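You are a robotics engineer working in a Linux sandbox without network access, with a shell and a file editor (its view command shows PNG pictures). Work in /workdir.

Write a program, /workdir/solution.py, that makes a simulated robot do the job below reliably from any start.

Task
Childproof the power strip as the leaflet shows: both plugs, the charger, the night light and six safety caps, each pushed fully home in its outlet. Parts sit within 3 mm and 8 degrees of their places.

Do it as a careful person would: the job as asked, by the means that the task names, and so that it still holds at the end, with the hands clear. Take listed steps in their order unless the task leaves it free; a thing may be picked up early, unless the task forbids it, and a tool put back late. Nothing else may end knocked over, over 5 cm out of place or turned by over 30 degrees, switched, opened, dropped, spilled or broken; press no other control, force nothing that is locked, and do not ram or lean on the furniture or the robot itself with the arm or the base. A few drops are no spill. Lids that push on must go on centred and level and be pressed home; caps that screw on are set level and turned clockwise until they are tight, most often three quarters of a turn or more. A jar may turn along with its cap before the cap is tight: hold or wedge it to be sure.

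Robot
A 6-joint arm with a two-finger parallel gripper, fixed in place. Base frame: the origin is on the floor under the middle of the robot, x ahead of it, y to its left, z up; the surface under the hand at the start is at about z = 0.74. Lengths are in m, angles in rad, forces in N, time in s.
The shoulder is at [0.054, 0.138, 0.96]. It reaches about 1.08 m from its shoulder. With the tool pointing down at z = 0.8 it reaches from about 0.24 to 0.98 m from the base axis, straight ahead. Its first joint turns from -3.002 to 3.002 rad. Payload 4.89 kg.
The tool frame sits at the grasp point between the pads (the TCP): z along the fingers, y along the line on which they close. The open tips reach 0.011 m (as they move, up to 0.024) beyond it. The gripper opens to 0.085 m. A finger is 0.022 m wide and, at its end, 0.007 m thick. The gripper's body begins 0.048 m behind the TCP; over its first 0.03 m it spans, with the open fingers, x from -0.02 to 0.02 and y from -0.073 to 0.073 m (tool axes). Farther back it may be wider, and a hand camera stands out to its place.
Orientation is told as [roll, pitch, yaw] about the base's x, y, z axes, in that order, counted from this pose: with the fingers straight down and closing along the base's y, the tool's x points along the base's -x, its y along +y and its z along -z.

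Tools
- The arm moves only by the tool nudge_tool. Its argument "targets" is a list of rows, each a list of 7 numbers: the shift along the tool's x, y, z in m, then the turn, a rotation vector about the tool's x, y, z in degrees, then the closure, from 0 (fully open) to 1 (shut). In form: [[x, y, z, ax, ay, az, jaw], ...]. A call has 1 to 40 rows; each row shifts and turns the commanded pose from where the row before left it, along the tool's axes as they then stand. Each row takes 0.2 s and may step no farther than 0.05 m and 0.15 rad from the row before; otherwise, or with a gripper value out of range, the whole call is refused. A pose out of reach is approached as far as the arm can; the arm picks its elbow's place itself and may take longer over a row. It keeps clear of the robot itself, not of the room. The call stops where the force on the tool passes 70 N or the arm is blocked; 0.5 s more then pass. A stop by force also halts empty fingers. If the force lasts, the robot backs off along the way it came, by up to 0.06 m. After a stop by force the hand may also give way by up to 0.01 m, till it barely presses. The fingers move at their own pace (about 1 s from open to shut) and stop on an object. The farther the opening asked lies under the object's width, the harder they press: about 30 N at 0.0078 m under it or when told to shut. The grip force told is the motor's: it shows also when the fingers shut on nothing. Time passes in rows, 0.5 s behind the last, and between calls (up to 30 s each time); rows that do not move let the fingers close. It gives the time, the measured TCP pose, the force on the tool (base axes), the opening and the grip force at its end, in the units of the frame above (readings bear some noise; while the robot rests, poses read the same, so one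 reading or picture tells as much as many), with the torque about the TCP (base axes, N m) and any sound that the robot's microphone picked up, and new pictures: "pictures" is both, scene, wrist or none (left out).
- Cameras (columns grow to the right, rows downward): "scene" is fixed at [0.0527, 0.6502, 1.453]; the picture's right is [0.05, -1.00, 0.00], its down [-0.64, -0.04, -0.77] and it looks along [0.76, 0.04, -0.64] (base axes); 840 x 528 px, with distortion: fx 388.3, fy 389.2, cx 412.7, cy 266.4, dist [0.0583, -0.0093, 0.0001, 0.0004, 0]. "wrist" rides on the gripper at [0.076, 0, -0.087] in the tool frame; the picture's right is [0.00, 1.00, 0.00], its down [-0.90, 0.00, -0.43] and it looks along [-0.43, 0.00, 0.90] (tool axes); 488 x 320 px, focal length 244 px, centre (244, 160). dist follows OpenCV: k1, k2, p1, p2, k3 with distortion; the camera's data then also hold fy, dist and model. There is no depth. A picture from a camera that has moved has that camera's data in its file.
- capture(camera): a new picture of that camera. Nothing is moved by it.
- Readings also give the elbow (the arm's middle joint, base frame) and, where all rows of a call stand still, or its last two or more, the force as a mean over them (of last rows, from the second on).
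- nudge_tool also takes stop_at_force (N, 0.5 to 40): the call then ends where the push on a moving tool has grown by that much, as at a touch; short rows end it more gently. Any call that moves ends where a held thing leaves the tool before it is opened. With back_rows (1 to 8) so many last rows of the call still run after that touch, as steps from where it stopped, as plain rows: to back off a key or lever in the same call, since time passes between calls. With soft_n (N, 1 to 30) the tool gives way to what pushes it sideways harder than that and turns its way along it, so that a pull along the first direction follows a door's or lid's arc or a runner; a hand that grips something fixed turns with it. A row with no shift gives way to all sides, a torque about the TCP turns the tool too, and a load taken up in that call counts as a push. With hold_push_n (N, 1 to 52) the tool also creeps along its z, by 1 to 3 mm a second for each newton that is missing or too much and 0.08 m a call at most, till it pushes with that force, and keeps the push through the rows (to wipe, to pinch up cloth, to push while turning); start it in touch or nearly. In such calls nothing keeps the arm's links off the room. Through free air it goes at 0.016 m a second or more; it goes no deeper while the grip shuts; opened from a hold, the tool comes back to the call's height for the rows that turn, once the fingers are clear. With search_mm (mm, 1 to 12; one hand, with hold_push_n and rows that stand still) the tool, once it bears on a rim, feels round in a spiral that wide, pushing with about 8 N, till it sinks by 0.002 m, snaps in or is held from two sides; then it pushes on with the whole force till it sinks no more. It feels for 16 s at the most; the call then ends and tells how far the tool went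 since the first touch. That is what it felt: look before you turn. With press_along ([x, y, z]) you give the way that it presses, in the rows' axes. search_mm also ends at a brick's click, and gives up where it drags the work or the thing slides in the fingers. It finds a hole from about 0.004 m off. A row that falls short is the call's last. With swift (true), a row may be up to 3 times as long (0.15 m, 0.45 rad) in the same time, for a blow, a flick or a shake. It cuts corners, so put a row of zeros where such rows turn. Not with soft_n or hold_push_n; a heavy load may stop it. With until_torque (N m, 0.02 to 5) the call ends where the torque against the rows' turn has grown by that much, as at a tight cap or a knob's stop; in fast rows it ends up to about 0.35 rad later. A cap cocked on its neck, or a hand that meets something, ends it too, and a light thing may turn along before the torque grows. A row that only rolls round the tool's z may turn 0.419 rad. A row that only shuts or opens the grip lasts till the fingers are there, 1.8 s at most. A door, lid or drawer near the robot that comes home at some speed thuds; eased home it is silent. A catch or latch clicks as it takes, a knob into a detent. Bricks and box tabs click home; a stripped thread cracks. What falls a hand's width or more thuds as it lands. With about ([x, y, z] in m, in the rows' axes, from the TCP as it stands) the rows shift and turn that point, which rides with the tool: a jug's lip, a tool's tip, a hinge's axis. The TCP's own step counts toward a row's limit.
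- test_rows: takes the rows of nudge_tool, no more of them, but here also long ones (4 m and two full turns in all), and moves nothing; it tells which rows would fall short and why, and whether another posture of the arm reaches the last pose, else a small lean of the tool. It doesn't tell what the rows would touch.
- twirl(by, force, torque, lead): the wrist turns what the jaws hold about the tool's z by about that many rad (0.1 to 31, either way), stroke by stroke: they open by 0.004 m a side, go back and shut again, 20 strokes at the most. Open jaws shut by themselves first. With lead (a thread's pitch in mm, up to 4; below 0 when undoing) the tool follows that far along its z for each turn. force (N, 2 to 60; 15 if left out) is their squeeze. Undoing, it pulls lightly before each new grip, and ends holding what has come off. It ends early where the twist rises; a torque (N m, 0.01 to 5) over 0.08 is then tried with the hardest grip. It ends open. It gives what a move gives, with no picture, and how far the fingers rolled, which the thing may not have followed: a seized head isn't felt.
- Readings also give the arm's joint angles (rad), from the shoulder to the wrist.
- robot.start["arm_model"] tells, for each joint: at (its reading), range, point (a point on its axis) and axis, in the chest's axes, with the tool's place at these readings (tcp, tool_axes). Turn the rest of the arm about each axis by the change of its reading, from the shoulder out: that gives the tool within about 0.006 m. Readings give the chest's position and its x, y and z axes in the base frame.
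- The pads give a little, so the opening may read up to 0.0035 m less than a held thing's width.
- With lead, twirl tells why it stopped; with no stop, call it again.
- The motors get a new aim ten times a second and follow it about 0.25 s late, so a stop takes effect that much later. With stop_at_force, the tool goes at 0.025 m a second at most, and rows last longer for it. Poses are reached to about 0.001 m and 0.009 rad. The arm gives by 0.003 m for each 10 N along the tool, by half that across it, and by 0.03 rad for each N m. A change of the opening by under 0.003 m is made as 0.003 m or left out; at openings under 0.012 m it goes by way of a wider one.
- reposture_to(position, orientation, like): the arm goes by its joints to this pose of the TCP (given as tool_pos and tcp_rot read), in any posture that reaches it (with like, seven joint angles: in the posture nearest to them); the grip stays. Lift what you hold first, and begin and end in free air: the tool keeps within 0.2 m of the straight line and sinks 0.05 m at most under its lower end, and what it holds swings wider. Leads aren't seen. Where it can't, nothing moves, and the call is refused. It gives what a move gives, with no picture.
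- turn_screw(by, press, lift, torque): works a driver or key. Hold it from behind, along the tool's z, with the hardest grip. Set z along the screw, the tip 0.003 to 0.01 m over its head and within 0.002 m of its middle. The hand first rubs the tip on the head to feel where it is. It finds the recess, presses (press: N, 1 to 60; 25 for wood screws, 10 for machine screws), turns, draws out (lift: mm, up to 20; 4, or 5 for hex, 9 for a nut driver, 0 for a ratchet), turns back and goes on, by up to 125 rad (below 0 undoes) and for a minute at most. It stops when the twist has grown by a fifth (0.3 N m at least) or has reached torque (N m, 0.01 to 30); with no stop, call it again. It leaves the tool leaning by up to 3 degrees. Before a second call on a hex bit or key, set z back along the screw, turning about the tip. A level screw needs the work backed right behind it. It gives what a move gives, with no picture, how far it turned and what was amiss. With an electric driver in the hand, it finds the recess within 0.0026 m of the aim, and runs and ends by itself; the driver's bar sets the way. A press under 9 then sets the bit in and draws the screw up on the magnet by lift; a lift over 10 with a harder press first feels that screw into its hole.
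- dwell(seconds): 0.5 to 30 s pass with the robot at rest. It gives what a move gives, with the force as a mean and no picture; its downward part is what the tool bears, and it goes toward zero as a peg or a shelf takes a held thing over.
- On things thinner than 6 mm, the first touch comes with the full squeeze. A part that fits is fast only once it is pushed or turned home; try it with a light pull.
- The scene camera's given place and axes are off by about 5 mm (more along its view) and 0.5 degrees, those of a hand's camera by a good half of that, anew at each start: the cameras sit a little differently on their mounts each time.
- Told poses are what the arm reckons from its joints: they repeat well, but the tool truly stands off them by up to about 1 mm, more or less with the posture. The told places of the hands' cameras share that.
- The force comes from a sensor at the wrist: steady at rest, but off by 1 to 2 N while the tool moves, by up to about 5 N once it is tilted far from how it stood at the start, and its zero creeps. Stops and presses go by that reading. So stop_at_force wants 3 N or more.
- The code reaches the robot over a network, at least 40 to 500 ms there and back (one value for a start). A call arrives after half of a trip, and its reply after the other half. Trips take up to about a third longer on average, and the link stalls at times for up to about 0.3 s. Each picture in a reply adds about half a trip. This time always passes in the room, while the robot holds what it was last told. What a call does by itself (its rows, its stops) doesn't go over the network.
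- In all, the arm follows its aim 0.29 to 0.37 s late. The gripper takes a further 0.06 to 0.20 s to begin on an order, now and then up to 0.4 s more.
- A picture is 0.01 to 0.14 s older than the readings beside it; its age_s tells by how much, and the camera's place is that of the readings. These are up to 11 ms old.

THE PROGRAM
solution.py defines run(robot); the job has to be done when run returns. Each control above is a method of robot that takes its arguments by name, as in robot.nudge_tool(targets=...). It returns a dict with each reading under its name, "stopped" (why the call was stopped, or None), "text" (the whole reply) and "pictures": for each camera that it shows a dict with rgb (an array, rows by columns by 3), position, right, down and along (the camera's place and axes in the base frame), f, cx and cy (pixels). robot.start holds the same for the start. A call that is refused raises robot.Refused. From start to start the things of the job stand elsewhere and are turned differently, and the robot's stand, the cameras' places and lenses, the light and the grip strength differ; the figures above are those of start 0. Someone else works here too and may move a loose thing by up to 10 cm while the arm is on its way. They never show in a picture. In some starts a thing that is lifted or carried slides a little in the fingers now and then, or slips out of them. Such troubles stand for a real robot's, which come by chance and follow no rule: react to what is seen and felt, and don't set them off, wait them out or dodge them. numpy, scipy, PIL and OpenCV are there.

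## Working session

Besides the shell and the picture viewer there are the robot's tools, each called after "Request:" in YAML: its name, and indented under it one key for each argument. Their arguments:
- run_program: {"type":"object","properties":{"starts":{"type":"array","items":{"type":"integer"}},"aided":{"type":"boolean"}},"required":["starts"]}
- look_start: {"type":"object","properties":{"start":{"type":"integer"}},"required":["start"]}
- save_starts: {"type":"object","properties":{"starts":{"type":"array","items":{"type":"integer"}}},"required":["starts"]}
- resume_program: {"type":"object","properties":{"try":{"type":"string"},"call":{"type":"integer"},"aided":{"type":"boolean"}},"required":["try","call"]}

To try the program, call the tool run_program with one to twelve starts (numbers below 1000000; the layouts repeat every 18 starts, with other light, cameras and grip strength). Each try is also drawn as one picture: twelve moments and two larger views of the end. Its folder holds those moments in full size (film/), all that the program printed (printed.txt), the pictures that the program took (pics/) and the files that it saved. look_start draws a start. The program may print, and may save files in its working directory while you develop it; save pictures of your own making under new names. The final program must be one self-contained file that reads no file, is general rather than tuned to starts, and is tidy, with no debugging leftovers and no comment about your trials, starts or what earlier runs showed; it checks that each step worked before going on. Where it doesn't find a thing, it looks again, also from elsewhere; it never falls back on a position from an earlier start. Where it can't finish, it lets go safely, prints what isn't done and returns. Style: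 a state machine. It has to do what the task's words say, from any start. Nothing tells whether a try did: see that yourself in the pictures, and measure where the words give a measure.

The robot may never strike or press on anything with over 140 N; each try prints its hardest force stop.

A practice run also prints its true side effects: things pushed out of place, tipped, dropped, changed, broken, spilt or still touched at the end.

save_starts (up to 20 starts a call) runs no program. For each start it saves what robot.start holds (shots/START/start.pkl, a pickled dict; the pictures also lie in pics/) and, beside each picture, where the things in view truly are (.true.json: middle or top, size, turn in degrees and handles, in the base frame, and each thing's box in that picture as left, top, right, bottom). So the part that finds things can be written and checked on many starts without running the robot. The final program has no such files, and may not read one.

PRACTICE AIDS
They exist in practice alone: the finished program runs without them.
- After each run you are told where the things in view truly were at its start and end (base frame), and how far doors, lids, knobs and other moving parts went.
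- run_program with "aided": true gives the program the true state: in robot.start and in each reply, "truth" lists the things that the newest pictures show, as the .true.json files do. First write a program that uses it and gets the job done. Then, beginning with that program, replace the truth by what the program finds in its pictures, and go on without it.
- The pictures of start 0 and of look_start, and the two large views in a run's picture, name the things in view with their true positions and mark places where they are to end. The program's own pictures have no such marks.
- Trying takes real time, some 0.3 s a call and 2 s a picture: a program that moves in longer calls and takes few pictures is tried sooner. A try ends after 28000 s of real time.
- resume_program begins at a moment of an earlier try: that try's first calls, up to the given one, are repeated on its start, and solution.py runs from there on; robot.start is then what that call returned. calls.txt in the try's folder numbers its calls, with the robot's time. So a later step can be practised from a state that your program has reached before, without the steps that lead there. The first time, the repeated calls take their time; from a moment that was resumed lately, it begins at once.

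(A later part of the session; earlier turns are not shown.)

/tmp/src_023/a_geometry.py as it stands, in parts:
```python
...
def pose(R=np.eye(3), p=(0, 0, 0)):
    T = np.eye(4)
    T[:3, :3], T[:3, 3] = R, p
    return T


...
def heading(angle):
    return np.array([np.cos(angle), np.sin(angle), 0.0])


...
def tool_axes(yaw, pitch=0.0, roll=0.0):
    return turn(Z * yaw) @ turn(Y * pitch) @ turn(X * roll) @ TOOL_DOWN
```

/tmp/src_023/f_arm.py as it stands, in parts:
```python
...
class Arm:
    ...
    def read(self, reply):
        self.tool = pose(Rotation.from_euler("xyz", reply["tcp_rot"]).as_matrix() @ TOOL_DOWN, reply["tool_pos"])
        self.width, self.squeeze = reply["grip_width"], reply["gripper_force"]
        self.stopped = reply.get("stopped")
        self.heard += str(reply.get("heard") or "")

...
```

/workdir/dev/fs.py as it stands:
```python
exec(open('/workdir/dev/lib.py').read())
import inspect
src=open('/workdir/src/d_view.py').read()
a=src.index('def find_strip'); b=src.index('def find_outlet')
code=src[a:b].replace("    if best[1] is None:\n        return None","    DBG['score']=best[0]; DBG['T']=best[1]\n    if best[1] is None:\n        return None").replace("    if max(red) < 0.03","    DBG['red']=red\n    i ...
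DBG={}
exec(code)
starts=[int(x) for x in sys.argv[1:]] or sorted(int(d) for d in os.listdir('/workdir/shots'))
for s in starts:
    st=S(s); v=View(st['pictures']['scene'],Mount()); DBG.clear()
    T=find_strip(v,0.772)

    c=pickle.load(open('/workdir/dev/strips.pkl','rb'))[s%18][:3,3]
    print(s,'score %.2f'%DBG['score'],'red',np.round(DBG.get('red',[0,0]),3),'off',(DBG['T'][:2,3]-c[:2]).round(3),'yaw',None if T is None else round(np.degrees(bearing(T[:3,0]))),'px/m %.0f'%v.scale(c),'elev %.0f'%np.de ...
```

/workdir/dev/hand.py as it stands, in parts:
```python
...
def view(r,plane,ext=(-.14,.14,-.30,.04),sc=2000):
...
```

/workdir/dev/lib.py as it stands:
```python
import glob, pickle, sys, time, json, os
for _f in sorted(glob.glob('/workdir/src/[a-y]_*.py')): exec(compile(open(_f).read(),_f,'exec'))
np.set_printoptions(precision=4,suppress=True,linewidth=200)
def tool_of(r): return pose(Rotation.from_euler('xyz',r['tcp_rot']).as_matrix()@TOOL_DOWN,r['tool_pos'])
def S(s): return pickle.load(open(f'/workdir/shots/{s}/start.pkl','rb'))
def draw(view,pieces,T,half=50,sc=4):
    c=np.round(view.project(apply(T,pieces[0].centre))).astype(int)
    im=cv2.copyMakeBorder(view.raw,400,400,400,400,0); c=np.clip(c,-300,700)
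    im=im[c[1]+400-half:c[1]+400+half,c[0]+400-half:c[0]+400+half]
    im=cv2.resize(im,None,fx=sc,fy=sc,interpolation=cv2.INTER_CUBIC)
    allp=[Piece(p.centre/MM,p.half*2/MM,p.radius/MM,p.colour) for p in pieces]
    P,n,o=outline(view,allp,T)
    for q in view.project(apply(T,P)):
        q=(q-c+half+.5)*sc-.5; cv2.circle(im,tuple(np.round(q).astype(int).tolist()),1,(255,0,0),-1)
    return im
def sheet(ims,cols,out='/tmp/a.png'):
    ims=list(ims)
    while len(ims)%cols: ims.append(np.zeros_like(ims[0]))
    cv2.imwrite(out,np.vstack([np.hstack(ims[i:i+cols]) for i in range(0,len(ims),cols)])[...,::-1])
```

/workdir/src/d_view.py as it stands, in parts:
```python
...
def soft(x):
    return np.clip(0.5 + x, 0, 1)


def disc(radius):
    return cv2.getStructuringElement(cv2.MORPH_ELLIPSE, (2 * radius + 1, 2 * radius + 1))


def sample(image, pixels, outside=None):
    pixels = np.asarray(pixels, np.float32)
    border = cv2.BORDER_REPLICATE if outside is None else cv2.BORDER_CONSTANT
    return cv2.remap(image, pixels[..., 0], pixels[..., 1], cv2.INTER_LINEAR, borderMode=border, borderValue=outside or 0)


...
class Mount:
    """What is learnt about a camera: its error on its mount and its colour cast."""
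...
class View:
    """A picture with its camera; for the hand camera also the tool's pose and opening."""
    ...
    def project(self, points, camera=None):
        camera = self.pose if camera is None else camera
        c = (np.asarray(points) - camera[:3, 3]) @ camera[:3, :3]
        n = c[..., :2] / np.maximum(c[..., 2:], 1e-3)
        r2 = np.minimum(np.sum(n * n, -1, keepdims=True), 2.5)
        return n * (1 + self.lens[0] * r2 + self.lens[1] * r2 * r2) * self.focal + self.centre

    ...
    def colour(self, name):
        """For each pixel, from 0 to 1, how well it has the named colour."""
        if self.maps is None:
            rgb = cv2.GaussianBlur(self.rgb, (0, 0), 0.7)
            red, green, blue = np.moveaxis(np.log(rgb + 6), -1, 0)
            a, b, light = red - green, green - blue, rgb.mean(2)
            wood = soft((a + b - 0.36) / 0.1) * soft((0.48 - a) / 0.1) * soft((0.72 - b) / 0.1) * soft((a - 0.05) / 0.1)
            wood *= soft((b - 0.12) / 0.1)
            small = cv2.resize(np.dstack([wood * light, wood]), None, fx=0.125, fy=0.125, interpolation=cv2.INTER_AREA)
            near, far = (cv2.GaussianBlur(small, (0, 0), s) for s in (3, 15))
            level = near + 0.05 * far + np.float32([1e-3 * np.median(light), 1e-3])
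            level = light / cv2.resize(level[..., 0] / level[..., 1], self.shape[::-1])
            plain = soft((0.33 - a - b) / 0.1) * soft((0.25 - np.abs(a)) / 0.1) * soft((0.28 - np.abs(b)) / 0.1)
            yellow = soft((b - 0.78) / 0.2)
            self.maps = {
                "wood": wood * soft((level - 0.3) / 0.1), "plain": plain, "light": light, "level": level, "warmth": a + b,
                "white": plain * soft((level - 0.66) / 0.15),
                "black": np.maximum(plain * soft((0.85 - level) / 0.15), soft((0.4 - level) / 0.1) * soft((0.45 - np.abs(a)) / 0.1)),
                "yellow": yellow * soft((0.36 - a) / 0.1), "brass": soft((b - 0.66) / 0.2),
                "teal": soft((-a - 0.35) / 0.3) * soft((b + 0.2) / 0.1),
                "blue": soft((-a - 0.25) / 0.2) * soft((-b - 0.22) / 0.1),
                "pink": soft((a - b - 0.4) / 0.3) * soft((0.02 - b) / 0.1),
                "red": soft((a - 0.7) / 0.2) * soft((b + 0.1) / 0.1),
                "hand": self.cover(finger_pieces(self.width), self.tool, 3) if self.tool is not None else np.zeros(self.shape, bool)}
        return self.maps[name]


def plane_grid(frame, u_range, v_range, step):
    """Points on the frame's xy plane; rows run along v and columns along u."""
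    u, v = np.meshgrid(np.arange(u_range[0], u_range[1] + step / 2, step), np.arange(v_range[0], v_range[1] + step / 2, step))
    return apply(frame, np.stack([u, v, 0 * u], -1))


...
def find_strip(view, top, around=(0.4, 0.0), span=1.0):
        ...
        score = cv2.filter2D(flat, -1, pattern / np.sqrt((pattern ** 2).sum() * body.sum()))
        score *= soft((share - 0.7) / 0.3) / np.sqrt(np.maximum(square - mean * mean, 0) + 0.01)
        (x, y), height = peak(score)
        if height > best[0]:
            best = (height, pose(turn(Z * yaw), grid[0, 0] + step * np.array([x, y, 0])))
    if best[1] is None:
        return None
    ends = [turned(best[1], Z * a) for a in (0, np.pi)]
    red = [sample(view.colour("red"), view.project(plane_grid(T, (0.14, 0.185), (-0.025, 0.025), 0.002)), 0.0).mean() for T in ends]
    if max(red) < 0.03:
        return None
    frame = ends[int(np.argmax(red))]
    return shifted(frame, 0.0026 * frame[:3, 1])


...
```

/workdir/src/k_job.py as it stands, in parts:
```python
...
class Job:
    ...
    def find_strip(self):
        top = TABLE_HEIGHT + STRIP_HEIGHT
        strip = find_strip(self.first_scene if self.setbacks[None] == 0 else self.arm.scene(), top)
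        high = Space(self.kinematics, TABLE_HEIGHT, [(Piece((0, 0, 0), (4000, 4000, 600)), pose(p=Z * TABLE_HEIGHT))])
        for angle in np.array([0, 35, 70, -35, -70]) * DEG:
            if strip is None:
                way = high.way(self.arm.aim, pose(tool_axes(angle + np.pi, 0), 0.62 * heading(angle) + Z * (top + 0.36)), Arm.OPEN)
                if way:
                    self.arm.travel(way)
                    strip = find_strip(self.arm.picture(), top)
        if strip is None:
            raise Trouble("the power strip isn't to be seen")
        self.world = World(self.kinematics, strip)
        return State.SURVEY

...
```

```bash
cd /workdir && cat src/c_shapes.py src/h_world.py
```

```text
# ------------------------------------------------------------------------------------------------ shapes

CORNERS = np.array(list(itertools.product((-1.0, 1.0), repeat=3)))
ROUNDING = unit(np.array([[1.0, 0, 0], [0, 1, 0], [0, 0, 1], [1, 1, 0], [1, 0, 1], [0, 1, 1]]))


class Piece:
    """A box with rounded edges, given in mm."""

    def __init__(self, centre, size, radius=0.0, colour=None, sharp=True):
        self.centre, self.half, self.radius = np.array(centre) * MM, np.array(size) * MM / 2, radius * MM
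        self.colour, self.sharp = colour, sharp
        self.core = self.centre + CORNERS * (self.half - self.radius)
        skin = self.core[:, None] + CORNERS[:, None] * ROUNDING * self.radius
        self.skin = skin.reshape(-1, 3) if radius else self.core

    def distance(self, points):
        d = np.abs(points - self.centre) - (self.half - self.radius)
        return np.linalg.norm(np.maximum(d, 0), axis=-1) + np.minimum(d.max(-1), 0) - self.radius

    def blocks(self, eye, points):
        """Which of the points the piece hides from the eye."""
        half = self.half - 0.3 * self.radius
        ray = np.where(np.abs(points - eye) < 1e-9, 1e-9, points - eye)
        a, b = (self.centre - half - eye) / ray, (self.centre + half - eye) / ray
        enter, leave = np.minimum(a, b).max(1), np.maximum(a, b).min(1)
        return (enter < leave) & (enter < 0.999) & (leave > 0)


BLADE = 16.0


def blades(colour):
    return [Piece((x, 0, -BLADE / 2), (1.5, 6.4, BLADE), 0, colour, sharp=colour == "white") for x in (-6.35, 6.35)]


def plug_pieces(colour):
    return [Piece((0, 0, 14), (26, 18, 28), 3, colour), Piece((0, 0, 32.5), (8, 8, 15), 3.5, colour, sharp=False)] + blades("brass")


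SHAPES = {
    "cap": [Piece((0, 0, 1.3), (34, 30, 2.6), 1, "white"), Piece((0, 0, 7.5), (22, 12, 13), 2, "white")] + blades("white"),
    "charger": [Piece((0, 0, 17), (34, 28, 34), 3, "black")] + blades("brass"),
    "night light": [Piece((0, 0, 30), (38, 36, 32), 9, "yellow"), Piece((0, 0, 7), (40, 36, 14), 4, "white")] + blades("brass"),
    "teal plug": plug_pieces("teal"),
    "pink plug": plug_pieces("pink"),
}


def tip_depth(width):
    """How far the finger tips reach beyond the TCP at this opening."""
    return np.sqrt(0.0575 ** 2 - (width / 2 - 0.0055) ** 2) - 0.0332


def lowest_tip(tool, width):
    """The middle of the finger tips' lowest edge."""
    return apply(tool, [np.clip(-tool[2, 0] * 0.15, -0.0105, 0.0105), 0, tip_depth(width)])


def finger_pieces(width):
    """Pads, their ribs and the knuckles, in the tool frame."""
    tip, y = tip_depth(width) / MM, width / MM / 2
    return [Piece(centre, size) for s in (-1, 1) for centre, size in (
        ((0, s * (y + 3.8), tip - 19), (22, 7.6, 38)),
        ((0, s * (y + 11), tip - 31), (15, 8, 24)),
        ((0, s * (y + 7.5), tip - 46), (39, 13, 13)),
        ((0, s * (y + 17), tip - 51), (28, 30, 15)),
        ((0, s * (y + 8), tip - 68), (40, 50, 32)))]


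@functools.lru_cache(maxsize=64)
def hand_balls(width):
    """Balls (centres in the tool frame, radii with a margin) that enclose the hand."""
    balls = []
    for number, piece in enumerate(finger_pieces(width)):
        step, margin = (0.006, 0.001) if number % 5 in (0, 2) else (0.017, 0.002)
        axes = [np.linspace(-h, h, int(np.ceil(2 * h / step)) + 1) for h in piece.half]
        grid = np.array(list(itertools.product(*axes)))
        edge = np.sum(np.abs(grid) > piece.half - 1e-9, 1) >= 2
        balls += [(*p, margin) for p in piece.centre + grid[edge]]
    balls += [(0, y, z, 0.025) for y in (-0.052, -0.02, 0.02, 0.052) for z in (-0.07, -0.092)]
    balls += [(0, 0, z, 0.047) for z in (-0.115, -0.145, -0.175, -0.205)]
    balls += [(0.082, 0, -0.102, 0.026), (0.055, 0, -0.12, 0.015)]
    balls += [(-0.043, y, -0.108, 0.026) for y in (-0.02, 0.02)]
    balls = np.array(balls)
    return balls[:, :3], balls[:, 3]


def corded(kind):
    return kind.endswith("plug")


def corners_of(kind):
    return np.vstack([piece.skin for piece in SHAPES[kind]])


def top_of(kind):
    """The height of the surface that the fingers press on, over the face that meets the outlet."""
    return max(piece.centre[2] + piece.half[2] for piece in SHAPES[kind] if piece.sharp)


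@functools.lru_cache(maxsize=None)
def rests_of(kind):
    """The ways a part can lie on a level top: its pose over the origin, and the rise needed to tip it out of that.

    A part looks the same after half a turn about its z axis, so only one of each such pair is given.
    """
    pieces, points = SHAPES[kind], corners_of(kind)
    mass = np.average([p.centre for p in pieces], 0, [p.half.prod() for p in pieces])
    rests = {}
    for axis in (X, Y):
        turns = [turn(axis * a * DEG) for a in range(360)]
        height = np.array([-((points - mass) @ R[2]).min() for R in turns])
        for a, R in enumerate(turns):
            rise = min(height[(a + s * np.arange(1, 16)) % 360].max() for s in (-1, 1)) - height[a]
            if height[a] <= height[np.arange(a - 4, a + 5) % 360].min() and rise > 0.0001 and R[2, 0] + R[2, 1] > -0.01:
                T = pose(R, -R @ mass + Z * height[a])
                rests.setdefault(tuple(np.round(R[2], 2) + 0.0), (T, rise))
    return list(rests.values())


# ---------------------------------------------------------------------------------- the map of the table

LEAFLET = [(("back", 1), "cap"), (("back", 2), "cap"), (("back", 3), "cap"),  # its steps, in their order
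           (("front", 0), "cap"), (("front", 2), "cap"), (("front", 3), "cap"),
           (("front", 4), "night light"), (("front", 1), "charger"),
           (("back", 4), "pink plug"), (("back", 0), "teal plug")]
LEAFLET_SIZE, LEAFLET_LEAN = (0.42, 0.3), 27 * DEG
MAP, CELL = ((-0.8, 0.8), (-0.6, 0.5)), 0.004  # the mapped area, along and across the strip
MARKS = {  # how a kind of part shows from above: its colour, the height of that, and the least share of it round its middle
    "cap": ("white", 0.018, 0.52), "charger": ("black", 0.016, 0.75), "night light": ("yellow", 0.022, 0.45),
    "teal plug": ("teal", 0.011, 0.5), "pink plug": ("pink", 0.011, 0.5)}


@dataclass(eq=False)
class Part:
    """A loose part: its middle and, once it has been looked at closely, its pose."""
    kind: str
    place: np.ndarray
    share: float
    pose: np.ndarray = None
    setbacks: int = 0
    tried: tuple = ()  # the places where it has been set down

    def solids(self):
        if self.pose is not None:
            return [(piece, self.pose) for piece in SHAPES[self.kind]]
        size = {"cap": (46, 46, 36), "charger": (56, 56, 34), "night light": (62, 62, 40)}.get(self.kind, (50, 50, 22))
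        return [(Piece((0, 0, 0), size, 10), pose(p=self.place))]


class World:
    """What is known of the table and the things on it."""

    def __init__(self, kinematics, strip):
        self.kinematics, self.strip = kinematics, strip
        self.loose, self.home = [], {}
        self.walls, self.devices, self.table, self.room = [], [], None, None
        self.things = [(Piece((0, 0, 40), (3000, 3000, 140)), strip), (Piece((0, 320, 120), (900, 400, 300)), strip)]

    @property
    def floor(self):
        return self.strip[2, 3] - STRIP_HEIGHT

    def seat(self, outlet):
        return self.strip @ pose(p=OUTLETS[outlet])

    def device_for(self, outlet):
        """Where the device stands whose plug goes into this outlet; None if no device was seen."""
        return min(self.devices, key=lambda device: np.linalg.norm(device - self.seat(outlet)[:3, 3]), default=None)

    def fittings(self):
        """The strip's switch and the parts that sit in its outlets."""
        return [(STRIP_SWITCH, self.strip)] + [(piece, self.seat(outlet)) for outlet, kind in self.home.items()
                                               for piece in SHAPES[kind] if piece.centre[2] > 0]

    def space(self, without=None):
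        solids = [(piece, self.strip) for piece in [STRIP_BODY] + STRIP_TABS] + self.fittings() + self.things + self.walls
        return Space(self.kinematics, self.floor, solids + [s for part in self.loose if part is not without for s in part.solids()])

    def grid(self, height=0.0):
        return plane_grid(pose(self.frame[:3, :3], [*self.frame[:2, 3], self.floor + height]), *MAP, CELL)

    def cells(self, points):
        return (apply(inverse(self.frame), points)[..., :2] - np.array(MAP)[:, 0]) / CELL

    def box(self, cells, height, pad=0.0):
        """An upright box round these cells of the grid."""
        points = self.grid()[cells][:, :2].astype(np.float32)
        centre, size, angle = cv2.minAreaRect(points)
        piece = Piece((0, 0, height / MM / 2), np.r_[np.array(size) + CELL + 2 * pad, height] / MM, 2)
        return piece, pose(turn(Z * angle * DEG), [*centre, self.floor])

    def mosaic(self, views, images, unknown, grid, least=1):
        """The mean of the pictures' values at the grid's points, and how far each is seen by the least number of them."""
        total, weight = np.zeros((2, *grid.shape[:2]), np.float32)
        for view, image, mask in zip(views, images, unknown):
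            pixels = view.project(grid)
            known = sample((~mask).astype(np.float32), pixels, 0.0)
            total += known * sample(image, pixels)
            weight += known
        return total / np.maximum(weight, least), np.minimum(weight / least, 1)

    def map_table(self, views):
        """Find the table top, the walls that may stand round it, the leaflet and the other large things on it."""
        self.frame = self.strip
        grid = self.grid()
        wood = [view.colour("wood") * soft((view.colour("level") - 0.55) / 0.1) * ~view.colour("hand") for view in views]
        bare = np.max([sample(image, view.project(grid), 0.0) for view, image in zip(views, wood)], 0) > 0.25
        _, labels, stats, _ = cv2.connectedComponentsWithStats(cv2.morphologyEx(bare.astype(np.uint8), cv2.MORPH_CLOSE, disc(2)))
        top = np.zeros(bare.shape, np.uint8)
        paint(top, np.argwhere(labels == 1 + stats[1:, cv2.CC_STAT_AREA].argmax())[:, ::-1])
        self.table = cv2.erode(top, disc(3), borderValue=0) > 0
        self.room = CELL * cv2.distanceTransform((bare & self.table).astype(np.uint8), cv2.DIST_L2, 5)
        self.walls = self.walls_round(*self.box(top > 0, 1.0))
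        self.things, self.devices = self.find_leaflet(~bare & self.table), []
        hidden = [view.colour("hand") | view.cover([STRIP_BODY], self.strip, 2) for view in views]
        for piece, T in self.things:
            hidden = [mask | view.cover([piece], T, 2) for view, mask in zip(views, hidden)]
        holder, devices = [view.colour("blue") for view in views], [1 - image for image in wood]
        for images, height, pad in ((holder, 0.021, 0.0), (devices, 0.11, 0.006)):
            share, _ = self.mosaic(views, images, hidden, self.grid(0.02))
            cells = cv2.morphologyEx(((share > 0.55) & self.table).astype(np.uint8), cv2.MORPH_CLOSE, disc(2))
            count, labels = cv2.connectedComponents(cv2.morphologyEx(cells, cv2.MORPH_OPEN, disc(6)))
            for cells in (labels == number for number in range(1, count)):
                if cells.sum() * CELL ** 2 > 0.004:
                    piece, T = self.box(cells, height, pad)
                    self.things.append((piece, T))
                    hidden = [mask | view.cover([piece], T, 3) for view, mask in zip(views, hidden)]
                    self.devices += [T[:3, 3]] * (images is devices)

    def walls_round(self, piece, T):
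        """A wall is taken to stand at each side of the table but the one that the robot works from."""
        robot, walls = apply(inverse(T), self.kinematics.origin), []
        for axis, sign in itertools.product((0, 1), (-1, 1)):
            if sign * robot[axis] < piece.half[axis] - 0.3:
                out = sign * np.eye(3)[axis]
                walls.append((Piece(out * (piece.half[axis] / MM + 100), 4000 - 3800 * np.abs(out)), T))
        return walls

    def find_leaflet(self, taken):
        """The leaflet as a thick slab that leans back from the long straight foot which it turns to the robot."""
        width, height = LEAFLET_SIZE
        local, best = plane_grid(np.eye(4), (-0.26, 0.26), (-0.26, 0.26), CELL), (0.6, None)
        for yaw in np.arange(-60, 61) * DEG:
            u, v, _ = np.moveaxis(local @ turn(Z * yaw), -1, 0)
            inside = soft(np.minimum(width / 2 - np.abs(u), np.minimum(v, 0.1 - v)) / CELL)
            rim = soft(np.minimum(width / 2 + 0.02 - np.abs(u), np.minimum(v + 0.02, 0.1 - v)) / CELL) - inside
            (x, y), score = peak(cv2.filter2D(taken.astype(np.float32), -1, inside / inside.sum() - rim / rim.sum()))
            if score > best[0]:
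                best = (score, pose(turn(Z * yaw) @ self.frame[:3, :3], self.grid()[0, 0] + CELL * self.frame[:3, :3] @ [x, y, 0]))
        if best[1] is None:
            return []
        slab = Piece((0, 60, height / MM / 2), (width / MM + 12, 124, height / MM + 10))
        return [(slab, best[1] @ pose(turn(-X * LEAFLET_LEAN)))]

    def faces(self, view, width, depth, grow):
        """The pixels of the outlets' white faces, taken to be of this size in mm."""
        return np.any([view.cover([Piece((0, -2.6, 0), (width, depth, 0.5))], self.seat(outlet), grow) for outlet in OUTLETS], 0)

    def read_colours(self, view):
        """Mark the pixels where other things may have the parts' colours; on the strip, judge white and black by its grey."""
        body, inner = view.cover([STRIP_BODY] + STRIP_TABS, self.strip, 1), self.faces(view, 31, 28, 0)
        lettering = view.cover([Piece((162, 0, 0), (36, 110, 0.5))], self.strip)
        below = view.at_height(np.dstack(np.indices(view.shape)[::-1]), self.floor)
        view.hidden = view.colour("hand") | (sample(self.table.astype(np.float32), self.cells(below), 0.0) < 0.5)
        for piece, T in [thing for thing in self.things if thing[0].half[2] > 0.02]:
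            view.hidden |= view.cover([piece], T, 2)
        fitted = [(piece.colour, view.cover([piece], T, 2)) for piece, T in self.fittings()]
        view.unknown = np.any([view.hidden, self.faces(view, 39, 36, 1), lettering] + [mask for _, mask in fitted], 0)
        light, warmth, white, black, plain = map(view.colour, ("light", "warmth", "white", "black", "plain"))
        grey = view.cover([Piece((18, 0, 0), (320, 116, 0.5))], self.strip) & ~view.unknown
        if grey.sum() > 50:
            ratio, warmer = light / np.median(light[grey]), warmth - np.median(warmth[grey])
            bright = soft((ratio - 1.25) / 0.15)
            white[body] = (plain * soft((ratio - 0.85) / 0.15) * soft((warmer + 0.05 * bright - 0.065) / 0.03))[body]
            black[body] = np.where(inner, 1 - plain * bright, soft((0.6 - ratio) / 0.1))[body]
        glare = cv2.erode(np.uint8(body & (view.raw.max(2) > 248)), disc(2))
        glare = cv2.dilate(glare, disc(2 + int(0.008 * min(view.scale(self.strip[:3, 3]), 2000)))) > 0
        masked = np.any([glare & body] + [mask for colour, mask in fitted if colour != "white"], 0)
        view.vague = {"white": masked | view.unknown & (white > 0.3),
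                      "black": masked | body & ~inner & (np.maximum(black, white) < 0.5) & (plain > 0.5)}

    def support(self, points, reach=0.0):
        """The height of the top that a part at these points would lie on."""
        height = np.full(np.shape(points)[:-1], self.floor)
        for piece, T in [(STRIP_BODY, self.strip)] + [thing for thing in self.things if thing[0].half[2] < 0.02]:
            over = np.all(np.abs(apply(inverse(T), points) - piece.centre)[..., :2] < piece.half[:2] + reach, -1)
            height[over] = apply(T, piece.centre)[2] + piece.half[2]
        return height

    def on_strip(self, part):
        return self.support(part.place, 0.005) > self.strip[2, 3] - 0.001

    def colour_share(self, views, colour, grid, least):
        """How much of the surroundings of each grid point has this colour, and how far the pictures show that point."""
        telling = [np.ones(view.shape, np.float32) * np.logical_not(view.vague.get(colour, False)) for view in views]
        hidden = [view.hidden for view in views]
        hits, known = self.mosaic(views, [view.colour(colour) * image for view, image in zip(views, telling)], hidden, grid, least)
        weight, _ = self.mosaic(views, telling, hidden, grid, least)
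        hits, weight = (cv2.GaussianBlur(image, (0, 0), 0.008 / CELL) for image in (hits, weight + 1 - known))
        return hits / np.maximum(weight, 0.5), known

    def spot_parts(self, views, around=None):
        """Renew the list of loose parts in the area that these pictures show, or in the part of it round a point.

        Near by, a glare can look like a cap, so there a part has to show in two pictures.
        """
        for view in views:
            self.read_colours(view)
        ground = self.grid()
        ground[..., 2] = self.support(ground)
        area = self.table if around is None else np.linalg.norm(ground - around, axis=2) < 0.15
        found, kept = [], []
        for kind, (colour, height, least) in MARKS.items():
            grid = ground + Z * height
            share, known = self.colour_share(views, colour, grid, 1 if around is None else 2)
            known = cv2.GaussianBlur(known * area, (0, 0), 0.008 / CELL)
            unseen = [part for part in self.loose if part.kind == kind and sample(known, self.cells([[part.place]])) < 0.9]
            for cell in map(tuple, np.argwhere(area & (share > 0.6 * least) & (share == cv2.dilate(share, disc(6))))):
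                near = (np.linalg.norm(grid - grid[cell], axis=2) < 0.02) * np.maximum(share - 0.5 * share[cell], 0)
                new = Part(kind, np.tensordot(near, grid, 2) / near.sum(), share[cell])
                old = next((part for part in self.loose if part.kind == kind and np.linalg.norm((new.place - part.place)[:2]) < 0.022), new)
                if old.pose is None and old not in unseen:
                    old.place, old.share = new.place, max(new.share, (old.share + new.share) / 2)
                found += [old] * int(old is not new or new.share > least)
            found += unseen
        vacancies = [kind for outlet, kind in LEAFLET if outlet not in self.home]
        for part in sorted(found, key=lambda part: (part.kind != "night light", 0.05 * part.setbacks - part.share)):
            if part.kind in vacancies and all(np.linalg.norm(part.place - other.place) > (0.037 if other.kind == "night light" else 0.02)
                                              for other in kept):
                vacancies.remove(part.kind)
                kept.append(part)
        self.loose = kept
```

```bash
cd /workdir && python3 - <<'EOF'
import re
p='/workdir/src/d_view.py'; s=open(p).read()
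s=s.replace('''                "red": soft((a - 0.7) / 0.2) * soft((b + 0.1) / 0.1),
''','''                "redness": np.minimum(a, a - b),
''')
s=s.replace('''    red = [sample(view.colour("red"), view.project(plane_grid(T, (0.14, 0.185), (-0.025, 0.025), 0.002)), 0.0).mean() for T in ends]
    if max(red) < 0.03:
        return None
''','''    switch = [view.project(plane_grid(T, (0.14, 0.185), (-0.025, 0.025), 0.002)) for T in ends]
    red = [np.percentile(sample(view.colour("redness"), pixels, 0.0), 93) for pixels in switch]
    if max(red) < 0.25:
        return None
''')
open(p,'w').write(s)
p='/workdir/dev/fs.py'; s=open(p).read()
s=s.replace('max(red) < 0.03','max(red) < 0.25'); open(p,'w').write(s)
EOF
grep -n '"red"' src/*.py; time python3 dev/fs.py | awk '{print}' | cut -c1-100
```

```text
0 score 0.89 red [0.03  0.903] off [-0.001  0.004] yaw -45 px/m 407 elev 44
1 score 0.83 red [0.022 1.015] off [-0.009  0.004] yaw -45 px/m 457 elev 49
2 score 0.88 red [0.031 1.016] off [-0.004  0.004] yaw -45 px/m 499 elev 44
3 score 0.87 red [0.038 0.772] off [-0.013 -0.011] yaw -45 px/m 354 elev 41
4 score 0.84 red [0.02  0.969] off [-0.001  0.   ] yaw -45 px/m 471 elev 39
5 score 0.85 red [0.021 1.243] off [-0.     0.002] yaw -45 px/m 465 elev 65
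6 score 0.83 red [-0.012  0.791] off [0.004 0.01 ] yaw -45 px/m 322 elev 32
7 score 0.85 red [0.017 0.758] off [-0.003  0.002] yaw -45 px/m 336 elev 42
8 score 0.84 red [-0.011  0.783] off [ 0.002 -0.006] yaw -45 px/m 367 elev 36
9 score 0.82 red [0.014 0.703] off [0.011 0.014] yaw -45 px/m 305 elev 24
10 score 0.87 red [0.062 1.115] off [-0.001  0.006] yaw -45 px/m 577 elev 43
11 score 0.84 red [0.052 1.28 ] off [-0.015  0.011] yaw -45 px/m 547 elev 62
12 score 0.85 red [0.001 1.03 ] off [-0.006  0.003] yaw -45 px/m 451 elev 57
13 score 0.88 red [0.004 1.161] off [-0.    -0.001] yaw -45 px/m 503 elev 58
14 score 0.89 red [-0.003  1.112] off [-0.001 -0.005] yaw -45 px/m 425 elev 56
15 score 0.84 red [0.003 0.948] off [0.006 0.004] yaw -45 px/m 372 elev 48
16 score 0.85 red [-0.001  0.872] off [-0.     0.004] yaw -45 px/m 350 elev 32
17 score 0.85 red [0.01  1.075] off [-0.003 -0.02 ] yaw -45 px/m 455 elev 43
18 score 0.83 red [0.084 0.798] off [-0.019 -0.025] yaw -45 px/m 275 elev 30
20 score 0.87 red [-0.008  1.174] off [-0.012  0.004] yaw -45 px/m 496 elev 64
25 score 0.85 red [0.033 0.816] off [-0.006  0.006] yaw -45 px/m 346 elev 42
39 score 0.88 red [0.024 1.014] off [-0.008 -0.004] yaw -45 px/m 385 elev 47
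57 score 0.79 red [0.007 0.52 ] off [0.009 0.03 ] yaw -45 px/m 246 elev 30
68 score 0.77 red [-0.03   0.537] off [0.01 0.02] yaw -45 px/m 227 elev 30
100 score 0.87 red [-0.011  0.863] off [-0.005 -0.016] yaw -45 px/m 367 elev 34
101 score 0.86 red [0.013 1.061] off [-0.009 -0.002] yaw -45 px/m 426 elev 53
102 score 0.88 red [-0.002  1.158] off [-0.009 -0.008] yaw -45 px/m 512 elev 59
103 score 0.80 red [-0.04   0.647] off [-0.007  0.006] yaw -45 px/m 359 elev 23
104 score 0.87 red [-0.007  0.872] off [ 0.002 -0.006] yaw -45 px/m 371 elev 30
105 score 0.84 red [0.004 1.051] off [-0.009 -0.006] yaw -45 px/m 422 elev 49
106 score 0.84 red [0.011 0.909] off [-0.002  0.006] yaw -45 px/m 353 elev 34
107 score 0.81 red [0.016 1.132] off [ 0.    -0.001] yaw -45 px/m 513 elev 49
108 score 0.88 red [0.019 0.938] off [-0.011 -0.001] yaw -45 px/m 442 elev 44
109 score 0.83 red [0.023 1.016] off [-0.002  0.003] yaw -45 px/m 387 elev 56
110 score 0.85 red [-0.009  1.029] off [0.001 0.007] yaw -45 px/m 396 elev 51
111 score 0.82 red [0.018 0.68 ] off [0.006 0.002] yaw -45 px/m 296 elev 28
112 score 0.89 red [0.028 1.031] off [-0.003 -0.   ] yaw -45 px/m 456 elev 48
113 score 0.87 red [0.026 0.962] off [-0.007 -0.   ] yaw -45 px/m 454 elev 59
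114 score 0.80 red [-0.01   0.559] off [0.007 0.007] yaw -45 px/m 270 elev 32
115 score 0.85 red [0.    0.865] off [0.001 0.004] yaw -45 px/m 356 elev 35
116 score 0.88 red [0.025 0.887] off [ 0.002 -0.004] yaw -45 px/m 447 elev 36
117 score 0.83 red [0.016 0.774] off [-0.007  0.01 ] yaw -45 px/m 308 elev 27
real	1m40.826s
user	1m40.748s
sys	0m0.285s
```

Request:
save_starts:
  starts: [118,119,120,121,122,123,124,125,126,127,128,129,130,131,132,133,134,135,136,137]

```text
shots/118: start.pkl, pics/000_scene.true.json, pics/000_wrist.true.json
shots/119: start.pkl, pics/000_scene.true.json, pics/000_wrist.true.json
shots/120: start.pkl, pics/000_scene.true.json, pics/000_wrist.true.json
shots/121: start.pkl, pics/000_scene.true.json, pics/000_wrist.true.json
shots/122: start.pkl, pics/000_scene.true.json, pics/000_wrist.true.json
shots/123: start.pkl, pics/000_scene.true.json, pics/000_wrist.true.json
shots/124: start.pkl, pics/000_scene.true.json, pics/000_wrist.true.json
shots/125: start.pkl, pics/000_scene.true.json, pics/000_wrist.true.json
shots/126: start.pkl, pics/000_scene.true.json, pics/000_wrist.true.json
shots/127: start.pkl, pics/000_scene.true.json, pics/000_wrist.true.json
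shots/128: start.pkl, pics/000_scene.true.json, pics/000_wrist.true.json
shots/129: start.pkl, pics/000_scene.true.json, pics/000_wrist.true.json
shots/130: start.pkl, pics/000_scene.true.json, pics/000_wrist.true.json
shots/131: start.pkl, pics/000_scene.true.json, pics/000_wrist.true.json
shots/132: start.pkl, pics/000_scene.true.json, pics/000_wrist.true.json
shots/133: start.pkl, pics/000_scene.true.json, pics/000_wrist.true.json
shots/134: start.pkl, pics/000_scene.true.json, pics/000_wrist.true.json
shots/135: start.pkl, pics/000_scene.true.json, pics/000_wrist.true.json
shots/136: start.pkl, pics/000_scene.true.json, pics/000_wrist.true.json
shots/137: start.pkl, pics/000_scene.true.json, pics/000_wrist.true.json
```

Request:
save_starts:
  starts: [138,139,140,141,142,143,144,145,146,147,148,149,150,151,152,153,154,155,156,157]

```text
shots/138: start.pkl, pics/000_scene.true.json, pics/000_wrist.true.json
shots/139: start.pkl, pics/000_scene.true.json, pics/000_wrist.true.json
shots/140: start.pkl, pics/000_scene.true.json, pics/000_wrist.true.json
shots/141: start.pkl, pics/000_scene.true.json, pics/000_wrist.true.json
shots/142: start.pkl, pics/000_scene.true.json, pics/000_wrist.true.json
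shots/143: start.pkl, pics/000_scene.true.json, pics/000_wrist.true.json
shots/144: start.pkl, pics/000_scene.true.json, pics/000_wrist.true.json
shots/145: start.pkl, pics/000_scene.true.json, pics/000_wrist.true.json
shots/146: start.pkl, pics/000_scene.true.json, pics/000_wrist.true.json
shots/147: start.pkl, pics/000_scene.true.json, pics/000_wrist.true.json
shots/148: start.pkl, pics/000_scene.true.json, pics/000_wrist.true.json
shots/149: start.pkl, pics/000_scene.true.json, pics/000_wrist.true.json
shots/150: start.pkl, pics/000_scene.true.json, pics/000_wrist.true.json
shots/151: start.pkl, pics/000_scene.true.json, pics/000_wrist.true.json
shots/152: start.pkl, pics/000_scene.true.json, pics/000_wrist.true.json
shots/153: start.pkl, pics/000_scene.true.json, pics/000_wrist.true.json
shots/154: start.pkl, pics/000_scene.true.json, pics/000_wrist.true.json
shots/155: start.pkl, pics/000_scene.true.json, pics/000_wrist.true.json
shots/156: start.pkl, pics/000_scene.true.json, pics/000_wrist.true.json
shots/157: start.pkl, pics/000_scene.true.json, pics/000_wrist.true.json
```

Request:
save_starts:
  starts: [158,159,160,161,162,163,164,165,166,167,168,169,170,171,172,173,174,175,176,177]

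```text
shots/158: start.pkl, pics/000_scene.true.json, pics/000_wrist.true.json
shots/159: start.pkl, pics/000_scene.true.json, pics/000_wrist.true.json
shots/160: start.pkl, pics/000_scene.true.json, pics/000_wrist.true.json
shots/161: start.pkl, pics/000_scene.true.json, pics/000_wrist.true.json
shots/162: start.pkl, pics/000_scene.true.json, pics/000_wrist.true.json
shots/163: start.pkl, pics/000_scene.true.json, pics/000_wrist.true.json
shots/164: start.pkl, pics/000_scene.true.json, pics/000_wrist.true.json
shots/165: start.pkl, pics/000_scene.true.json, pics/000_wrist.true.json
shots/166: start.pkl, pics/000_scene.true.json, pics/000_wrist.true.json
shots/167: start.pkl, pics/000_scene.true.json, pics/000_wrist.true.json
shots/168: start.pkl, pics/000_scene.true.json, pics/000_wrist.true.json
shots/169: start.pkl, pics/000_scene.true.json, pics/000_wrist.true.json
shots/170: start.pkl, pics/000_scene.true.json, pics/000_wrist.true.json
shots/171: start.pkl, pics/000_scene.true.json, pics/000_wrist.true.json
shots/172: start.pkl, pics/000_scene.true.json, pics/000_wrist.true.json
shots/173: start.pkl, pics/000_scene.true.json, pics/000_wrist.true.json
shots/174: start.pkl, pics/000_scene.true.json, pics/000_wrist.true.json
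shots/175: start.pkl, pics/000_scene.true.json, pics/000_wrist.true.json
shots/176: start.pkl, pics/000_scene.true.json, pics/000_wrist.true.json
shots/177: start.pkl, pics/000_scene.true.json, pics/000_wrist.true.json
```

```bash
cd /workdir && python3 - <<'EOF'
p='/workdir/src/k_job.py'; s=open(p).read()
s=s.replace("pose(tool_axes(angle + np.pi, 0), 0.62 * heading(angle) + Z * (top + 0.36))","pose(tool_axes(angle), 0.55 * heading(angle) + Z * (top + 0.36))")
open(p,'w').write(s)
EOF
(python3 dev/fs.py $(seq 118 147) > /tmp/f1.txt &  python3 dev/fs.py $(seq 148 177) > /tmp/f2.txt; wait); cat /tmp/f1.txt /tmp/f2.txt | sort -k3 -n | head -8; echo; cat /tmp/f1.txt /tmp/f2.txt | grep -v "yaw -45"; echo; cat /tmp/f1.txt /tmp/f2.txt | sort -t'm' -k2 -n | head -5
cat > dev/cams.py <<'EOF'
exec(open('/workdir/dev/lib.py').read())
rows=[]
for s in sorted(int(d) for d in os.listdir('/workdir/shots')):
    st=S(s); v=View(st['pictures']['wrist'],Mount(),tool_of(st),0.085)
    rgb=cv2.GaussianBlur(v.rgb,(0,0),0.7); r,g,b=np.moveaxis(np.log(rgb+6),-1,0); a,b_=r-g,g-b
    m=(a+b_>0.4)&~v.colour('hand')&(a<0.6)&(b_>0.1)
    m=cv2.erode(np.uint8(m),disc(4))>0
    if m.sum()<500: print(s,'no wood'); continue
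    L=v.rgb.mean(2); noise=np.median(np.abs(L-cv2.GaussianBlur(L,(0,0),1.0))[m])
    gx=np.hypot(cv2.Sobel(L,-1,1,0),cv2.Sobel(L,-1,0,1))/8; g2=cv2.GaussianBlur(L,(0,0),2); gs=np.hypot(cv2.Sobel(g2,-1,1,0),cv2.Sobel(g2,-1,0,1))/8
    sharp=np.percentile(gx,99.7)/np.percentile(gs,99.7)
    rows.append((s,np.median(a[m]),np.median(b_[m]),np.median(L[m]),noise,sharp,v.focal[0],(v.raw.max(2)>248)[m].mean(),v.colour('wood')[m].mean()))
R=np.array(rows)
for k,n in enumerate(['a','b','L','noise','sharp','f','sat','wood'],1):
    o=np.argsort(R[:,k]); print(n,'low',[(int(R[i,0]),round(R[i,k],2)) for i in o[:4]],'med',round(np.median(R[:,k]),2),'high',[(int(R[i,0]),round(R[i,k],2)) for i in o[-4:]])
EOF
python3 dev/cams.py | sed 's/np.float64//g'
```

```text
169 score 0.38 red [0.046 0.075] off [0.132 0.004] yaw None px/m 320 elev 28
171 score 0.75 red [0.005 0.451] off [0.    0.013] yaw -45 px/m 264 elev 22
129 score 0.79 red [-0.003  0.675] off [0.015 0.017] yaw -45 px/m 309 elev 26
133 score 0.79 red [-0.022  0.617] off [-0.015 -0.03 ] yaw -45 px/m 333 elev 24
135 score 0.79 red [-0.005  0.881] off [ 0.024 -0.012] yaw -45 px/m 496 elev 44
148 score 0.80 red [-0.01   0.986] off [ 0.006 -0.003] yaw -45 px/m 503 elev 51
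151 score 0.80 red [0.016 1.044] off [-0.017  0.016] yaw -45 px/m 490 elev 41
152 score 0.80 red [0.011 0.699] off [-0.035 -0.046] yaw -45 px/m 301 elev 27

169 score 0.38 red [0.046 0.075] off [0.132 0.004] yaw None px/m 320 elev 28

171 score 0.75 red [0.005 0.451] off [0.    0.013] yaw -45 px/m 264 elev 22
119 score 0.83 red [0.009 0.725] off [ 0.002 -0.003] yaw -45 px/m 274 elev 36
131 score 0.81 red [0.031 0.816] off [-0.011 -0.019] yaw -45 px/m 274 elev 34
155 score 0.84 red [0.001 0.748] off [-0.007 -0.002] yaw -45 px/m 278 elev 32
162 score 0.80 red [-0.013  0.592] off [ 0.005 -0.027] yaw -45 px/m 282 elev 23
a low [(114, (0.15)), (68, (0.16)), (171, (0.17)), (151, (0.18))] med 0.22 high [(174, (0.28)), (144, (0.29)), (108, (0.29)), (120, (0.3))]
b low [(68, (0.32)), (12, (0.33)), (138, (0.33)), (152, (0.34))] med 0.38 high [(13, (0.43)), (145, (0.44)), (120, (0.45)), (108, (0.47))]
L low [(39, (85.67)), (0, (88.0)), (119, (95.33)), (6, (99.67))] med 121.17 high [(14, (140.0)), (105, (144.67)), (141, (145.67)), (135, (152.33))]
noise low [(6, (0.44)), (103, (0.44)), (116, (0.46)), (176, (0.5))] med 0.8 high [(121, (1.28)), (128, (1.31)), (129, (1.33)), (14, (1.37))]
sharp low [(116, (1.78)), (119, (1.95)), (122, (1.97)), (138, (2.0))] med 2.62 high [(135, (3.35)), (5, (3.39)), (144, (3.39)), (101, (3.67))]
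f low [(0, (244.2)), (1, (244.2)), (2, (244.2)), (3, (244.2))] med 244.2 high [(174, (244.2)), (175, (244.2)), (176, (244.2)), (177, (244.2))]
sat low [(0, (0.0)), (1, (0.0)), (3, (0.0)), (4, (0.0))] med 0.0 high [(105, (0.0)), (146, (0.0)), (135, (0.0)), (131, (0.0))]
wood low [(120, (0.99)), (25, (0.99)), (10, (0.99)), (0, (0.99))] med 1.0 high [(156, (1.0)), (162, (1.0)), (147, (1.0)), (175, (1.0))]
```

```bash
cd /workdir && cat dev/d.sh; dev/d.sh 029_start59 "choose .'back', 4" | cut -c1-220 | head -150
```

```text
#!/bin/bash
# dev/d.sh RUN [from-pattern] : detail with pecks collapsed
awk -v pat="${2:-.}" '$0~pat{on=1} on{ if ($0~/FNone tips/ && $0~/row [0-9]+: force/) {n++; last=$0; next} if(n){print substr(last,1,90) " x" n; n=0} if($0~/cpu0.[0-9]\] (locate|carry|lead) *$/) next; print substr($0,1,170)}' /workdir/runs/$1/detail.txt
[502s #259-259 cpu0.0] choose ('back', 4) ('pink plug', array([0.875, 0.253, 0.752]), 0.85) loose 2
   #264 recognise pink plug n2 share 0.84 at [0.865 0.266 0.75 ] tilt 90.0 err [-0.2 -0.6  0.5] yaw 0.6 truetilt 90
[512s #264-264 cpu2.4] plan final True rough False o40 sq True w26 m0.70 tilt 10>80 to [0.73  0.385 0.772]
     #267 refine pick share 0.92 tips moved 1.1 turn 0.8
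[528s #264-271 cpu0.1] pick w25.9 F37.9
     #274 FNone tips [-0.7  5.  14.1] f[9.9, 9.9, 1.0] w25.9  
     #278 righted share 0.83 lean 21.1 tip [-0.2  3.2 15.5] tilt pred 4.0 fit 3.3 (3.3) true 5 err [ 0.1  0.4 -0.4]
[543s #272-278 cpu0.3] right 
     #280 cord in the way False
     #284 F9 tips [-0.3  4.  -2.9] f[0.6, 1.8, 1.2] w25.9  stopped in row 3: it sank and bears again, or is held from two sides; e i
        mean force: [0.87, 0.54, 7.13] | the tool went since the first touch: [0.0014, 0.0031, -0.0061]
[556s #281-284 cpu0.0] insert 
insert: the pink plug's blades don't find the slots
[571s #284-290 cpu0.0] recover 
[604s #290-307 cpu1.7] look_round 
[604s #307-307 cpu0.0] choose ('back', 4) ('pink plug', array([0.874, 0.261, 0.751]), 0.86) loose 2
   #311 recognise pink plug n2 share 0.88 at [0.858 0.266 0.749] tilt 90.0 err [-0.3 -0.9  0.3] yaw 0.7 truetilt 90
[614s #311-311 cpu2.1] plan final True rough False o40 sq True w26 m0.75 tilt 5>85 to [0.73  0.385 0.772]
[626s #311-316 cpu0.0] pick w25.9 F37.6
     #319 FNone tips [-0.9  1.9 15.9] f[9.6, 9.8, 0.0] w25.9  
     #323 righted share 0.84 lean 18.9 tip [-0.3  4.1 15.8] tilt pred 6.6 fit 1.0 (1.0) true 2 err [ 0.2  0.4 -0.8]
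[640s #317-323 cpu0.3] right 
     #325 cord in the way False
     #331 F9 tips [ -0.2   2.  -11.2] f[0.9, 1.1, 1.2] w25.9  stopped in row 3: it sank and bears again, or is held from two sides; e i
        mean force: [-0.11, 1.09, 5.7] | the tool went since the first touch: [0.0007, 0.0017, -0.0105]
     #332 F22 tips [ -0.1   2.1 -13.3] f[-4.4, -0.4, 20.7] w25.9  
     #333 F2 tips [ -0.    2.1 -13.3] f[0.5, 1.2, 2.9] w25.9  
[662s #328-335 cpu0.0] insert 
     #339 FNone fing [0.4 0.1 3.5] f[1.2, 0.1, -0.2] w12.9  stopped in row 6: force; 
     #340 F15 fing [0.7 0.6 3.2] f[-2.5, -1.4, 14.6] w12.9  
     #341 F24 fing [0.7 0.7 3.4] f[-4.3, -2.5, 23.7] w13.3  
     #342 F33 fing [0.8 0.7 3.3] f[-5.3, -4.6, 32.9] w13.3  
     #343 F5 fing [0.7 0.6 3.5] f[-0.5, -0.9, 5.3] w12.9  
     #344 F42 fing [0.8 0.7 3.1] f[-6.7, -4.8, 39.9] w13.3  
     #345 F5 fing [0.6 0.5 3.4] f[-0.2, -0.4, 5.4] w12.9  
     #346 F50 fing [0.8 0.7 3. ] f[-8.0, -5.5, 47.6] w13.7  
     #347 F5 fing [0.6 0.5 3.3] f[0.3, -0.2, 5.6] w12.9  
[686s #335-350 cpu0.1] press 
press: the pink plug stands 3.3 mm proud
[686s #350-350 cpu0.0] recover 
[700s #350-359 cpu0.9] look_round 
[700s #359-359 cpu0.0] choose ('back', 4) ('pink plug', array([0.731, 0.384, 0.783]), 0.85) loose 2
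   #363 recognise pink plug n2 share 0.69 at [0.731 0.385 0.777] tilt 3.0 err [-0.4 -0.5  2.2] yaw 1.3 truetilt 2
[706s #363-363 cpu0.7] plan final True rough False o32 sq True w18 m1.06 tilt 3>0 to [0.73  0.385 0.772]
     #366 refine pick share 0.75 tips moved 0.6 turn 2.0
[718s #363-370 cpu0.1] pick w18.1 F37.9
     #374 cord in the way False
     #378 FNone tips [0.5 0.3 6.6] f[0.5, 0.2, -0.6] w18.1  stopped in row 2: force;  x1
     #379 F9 tips [ 3.2  0.6 -1.9] f[0.9, 0.9, 0.3] w18.1  stopped in row 3: it sank and bears again, or is held from two sides; e i
        mean force: [0.5, -0.13, 6.03] | the tool went since the first touch: [0.0016, -0.0019, -0.0052]
[739s #377-379 cpu0.0] insert 
insert: the pink plug's blades don't find the slots
     #386 FNone tips [0.5 0.1 3.4] f[0.7, -0.7, 0.5] w18.1  stopped in row 8: force;  x1
     #387 F1.5 tips [0.5 0.1 3.4] f[0.4, -0.9, 2.4] w18.1  
[761s #379-389 cpu0.1] recover 
[776s #389-398 cpu0.8] look_round 
[776s #398-398 cpu0.0] choose ('back', 4) ('pink plug', array([0.747, 0.399, 0.783]), 0.79) loose 2
[794s #398-412 cpu1.0] search 
[794s #412-412 cpu0.0] choose ('back', 4) ('pink plug', array([0.748, 0.399, 0.783]), 0.85) loose 2
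   #416 recognise pink plug n2 share 0.86 at [0.739 0.391 0.782] tilt 90.0 err [-0.7 -0.4  1.3] yaw -0.5 truetilt 90
[800s #416-416 cpu2.2] plan final True rough False o40 sq True w26 m0.70 tilt 10>80 to [0.73  0.385 0.772]
[816s #416-423 cpu0.1] pick w25.9 F37.8
     #425 FNone tips [ 0.2  2.9 12.9] f[9.5, 9.8, -1.5] w25.9  
     #429 righted share 0.84 lean 18.0 tip [-0.3  2.1 15.2] tilt pred 5.2 fit 0.5 (0.4) true 3 err [-0.5 -1.5  1.1]
[827s #423-429 cpu0.3] right 
     #431 cord in the way False
     #438 F9 tips [-0.3  0.3 -9.8] f[1.6, 1.2, 0.4] w25.9  stopped in row 3: it sank and bears again, or is held from two sides; e i
        mean force: [-0.3, 1.03, 6.57] | the tool went since the first touch: [-0.0016, -0.0008, -0.0053]
     #439 F22 tips [ -0.4   0.4 -15.1] f[-3.3, -1.0, 19.2] w25.9 snap 
     #440 F2 tips [ -0.3   0.5 -15.1] f[1.0, 1.0, 0.9] w25.9  
[853s #434-442 cpu0.0] insert 
[853s #442-442 cpu0.0] choose ('back', 0) ('teal plug', array([0.485, 0.736, 0.751]), 0.88) loose 1
   #447 recognise teal plug n2 share 0.84 at [0.495 0.723 0.75 ] tilt 90.0 err [-0.1 -0.8  0.8] yaw -0.2 truetilt 90
[862s #447-447 cpu2.1] plan final True rough False o40 sq True w26 m0.89 tilt 0>90 to [0.572 0.543 0.772]
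     #450 refine pick share 0.93 tips moved 0.4 turn 0.3
[875s #447-454 cpu0.1] pick w25.9 F38.2
     #456 FNone tips [ 0.1  3.1 21. ] f[11.9, 11.1, 2.6] w25.9  
     #460 righted share 0.83 lean 21.2 tip [-0.3  2.6 13.4] tilt pred 5.6 fit 3.5 (3.5) true 7 err [-0.3  0.1  0.3]
[889s #454-460 cpu0.3] right 
     #462 cord in the way False
     #465 F9 tips [ -0.4   1.9 -10.3] f[-0.6, 1.8, 2.0] w25.9  stopped in row 3: it sank and bears again, or is held from two sides; e i
        mean force: [-0.75, 0.83, 5.74] | the tool went since the first touch: [0.0005, 0.0005, -0.0105]
     #466 F22 tips [ -0.7   2.  -15.8] f[-4.8, -2.3, 19.7] w25.9 snap 
     #467 F2 tips [ -0.7   1.9 -15.7] f[-0.9, 0.2, 0.9] w25.9  
[904s #463-469 cpu0.0] insert 
[904s #469-469 cpu0.0] choose None None loose 0
[904s #469-469 cpu0.0] inspect 
     #475 FNone fing [-0.3  0.1  0.4] f[0.3, 0.6, 0.5] w0.0  stopped in row 7: force; 
     #476 F15 fing [-0.1  0.3  0.2] f[-3.2, -1.0, 15.3] w0.0  
     #477 F24 fing [-0.   0.4  0.1] f[-5.3, -2.3, 23.4] w0.0  
     #478 F33 fing [ 0.3  0.5 -0.1] f[-6.7, -3.1, 32.5] w0.0  
     #479 F5 fing [0.4 0.6 0.3] f[-0.5, 0.6, 3.9] w0.0  
[922s #469-480 cpu0.2] press 
[922s #480-480 cpu0.0] choose None None loose 0
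[922s #480-480 cpu0.0] inspect 
     #485 FNone fing [0.7 1.3 0. ] f[0.7, -0.2, 0.1] w0.0  stopped in row 7: force; 
     #486 F15 fing [ 0.8  1.3 -0.1] f[-1.1, 0.1, 15.2] w0.0  
     #487 F24 fing [ 0.8  1.4 -0.2] f[-4.8, -2.1, 25.8] w0.0  
     #488 F33 fing [ 0.8  1.4 -0.3] f[-6.4, -2.2, 33.5] w0.0  
     #489 F5 fing [ 0.8  1.3 -0.1] f[-0.6, -0.5, 5.8] w0.0  
[938s #480-490 cpu0.1] press 
[938s #490-490 cpu0.0] choose None None loose 0
[944s #490-495 cpu0.5] inspect 
[947s #495-496 cpu0.0] park 
All ten outlets are filled as the leaflet shows.
```

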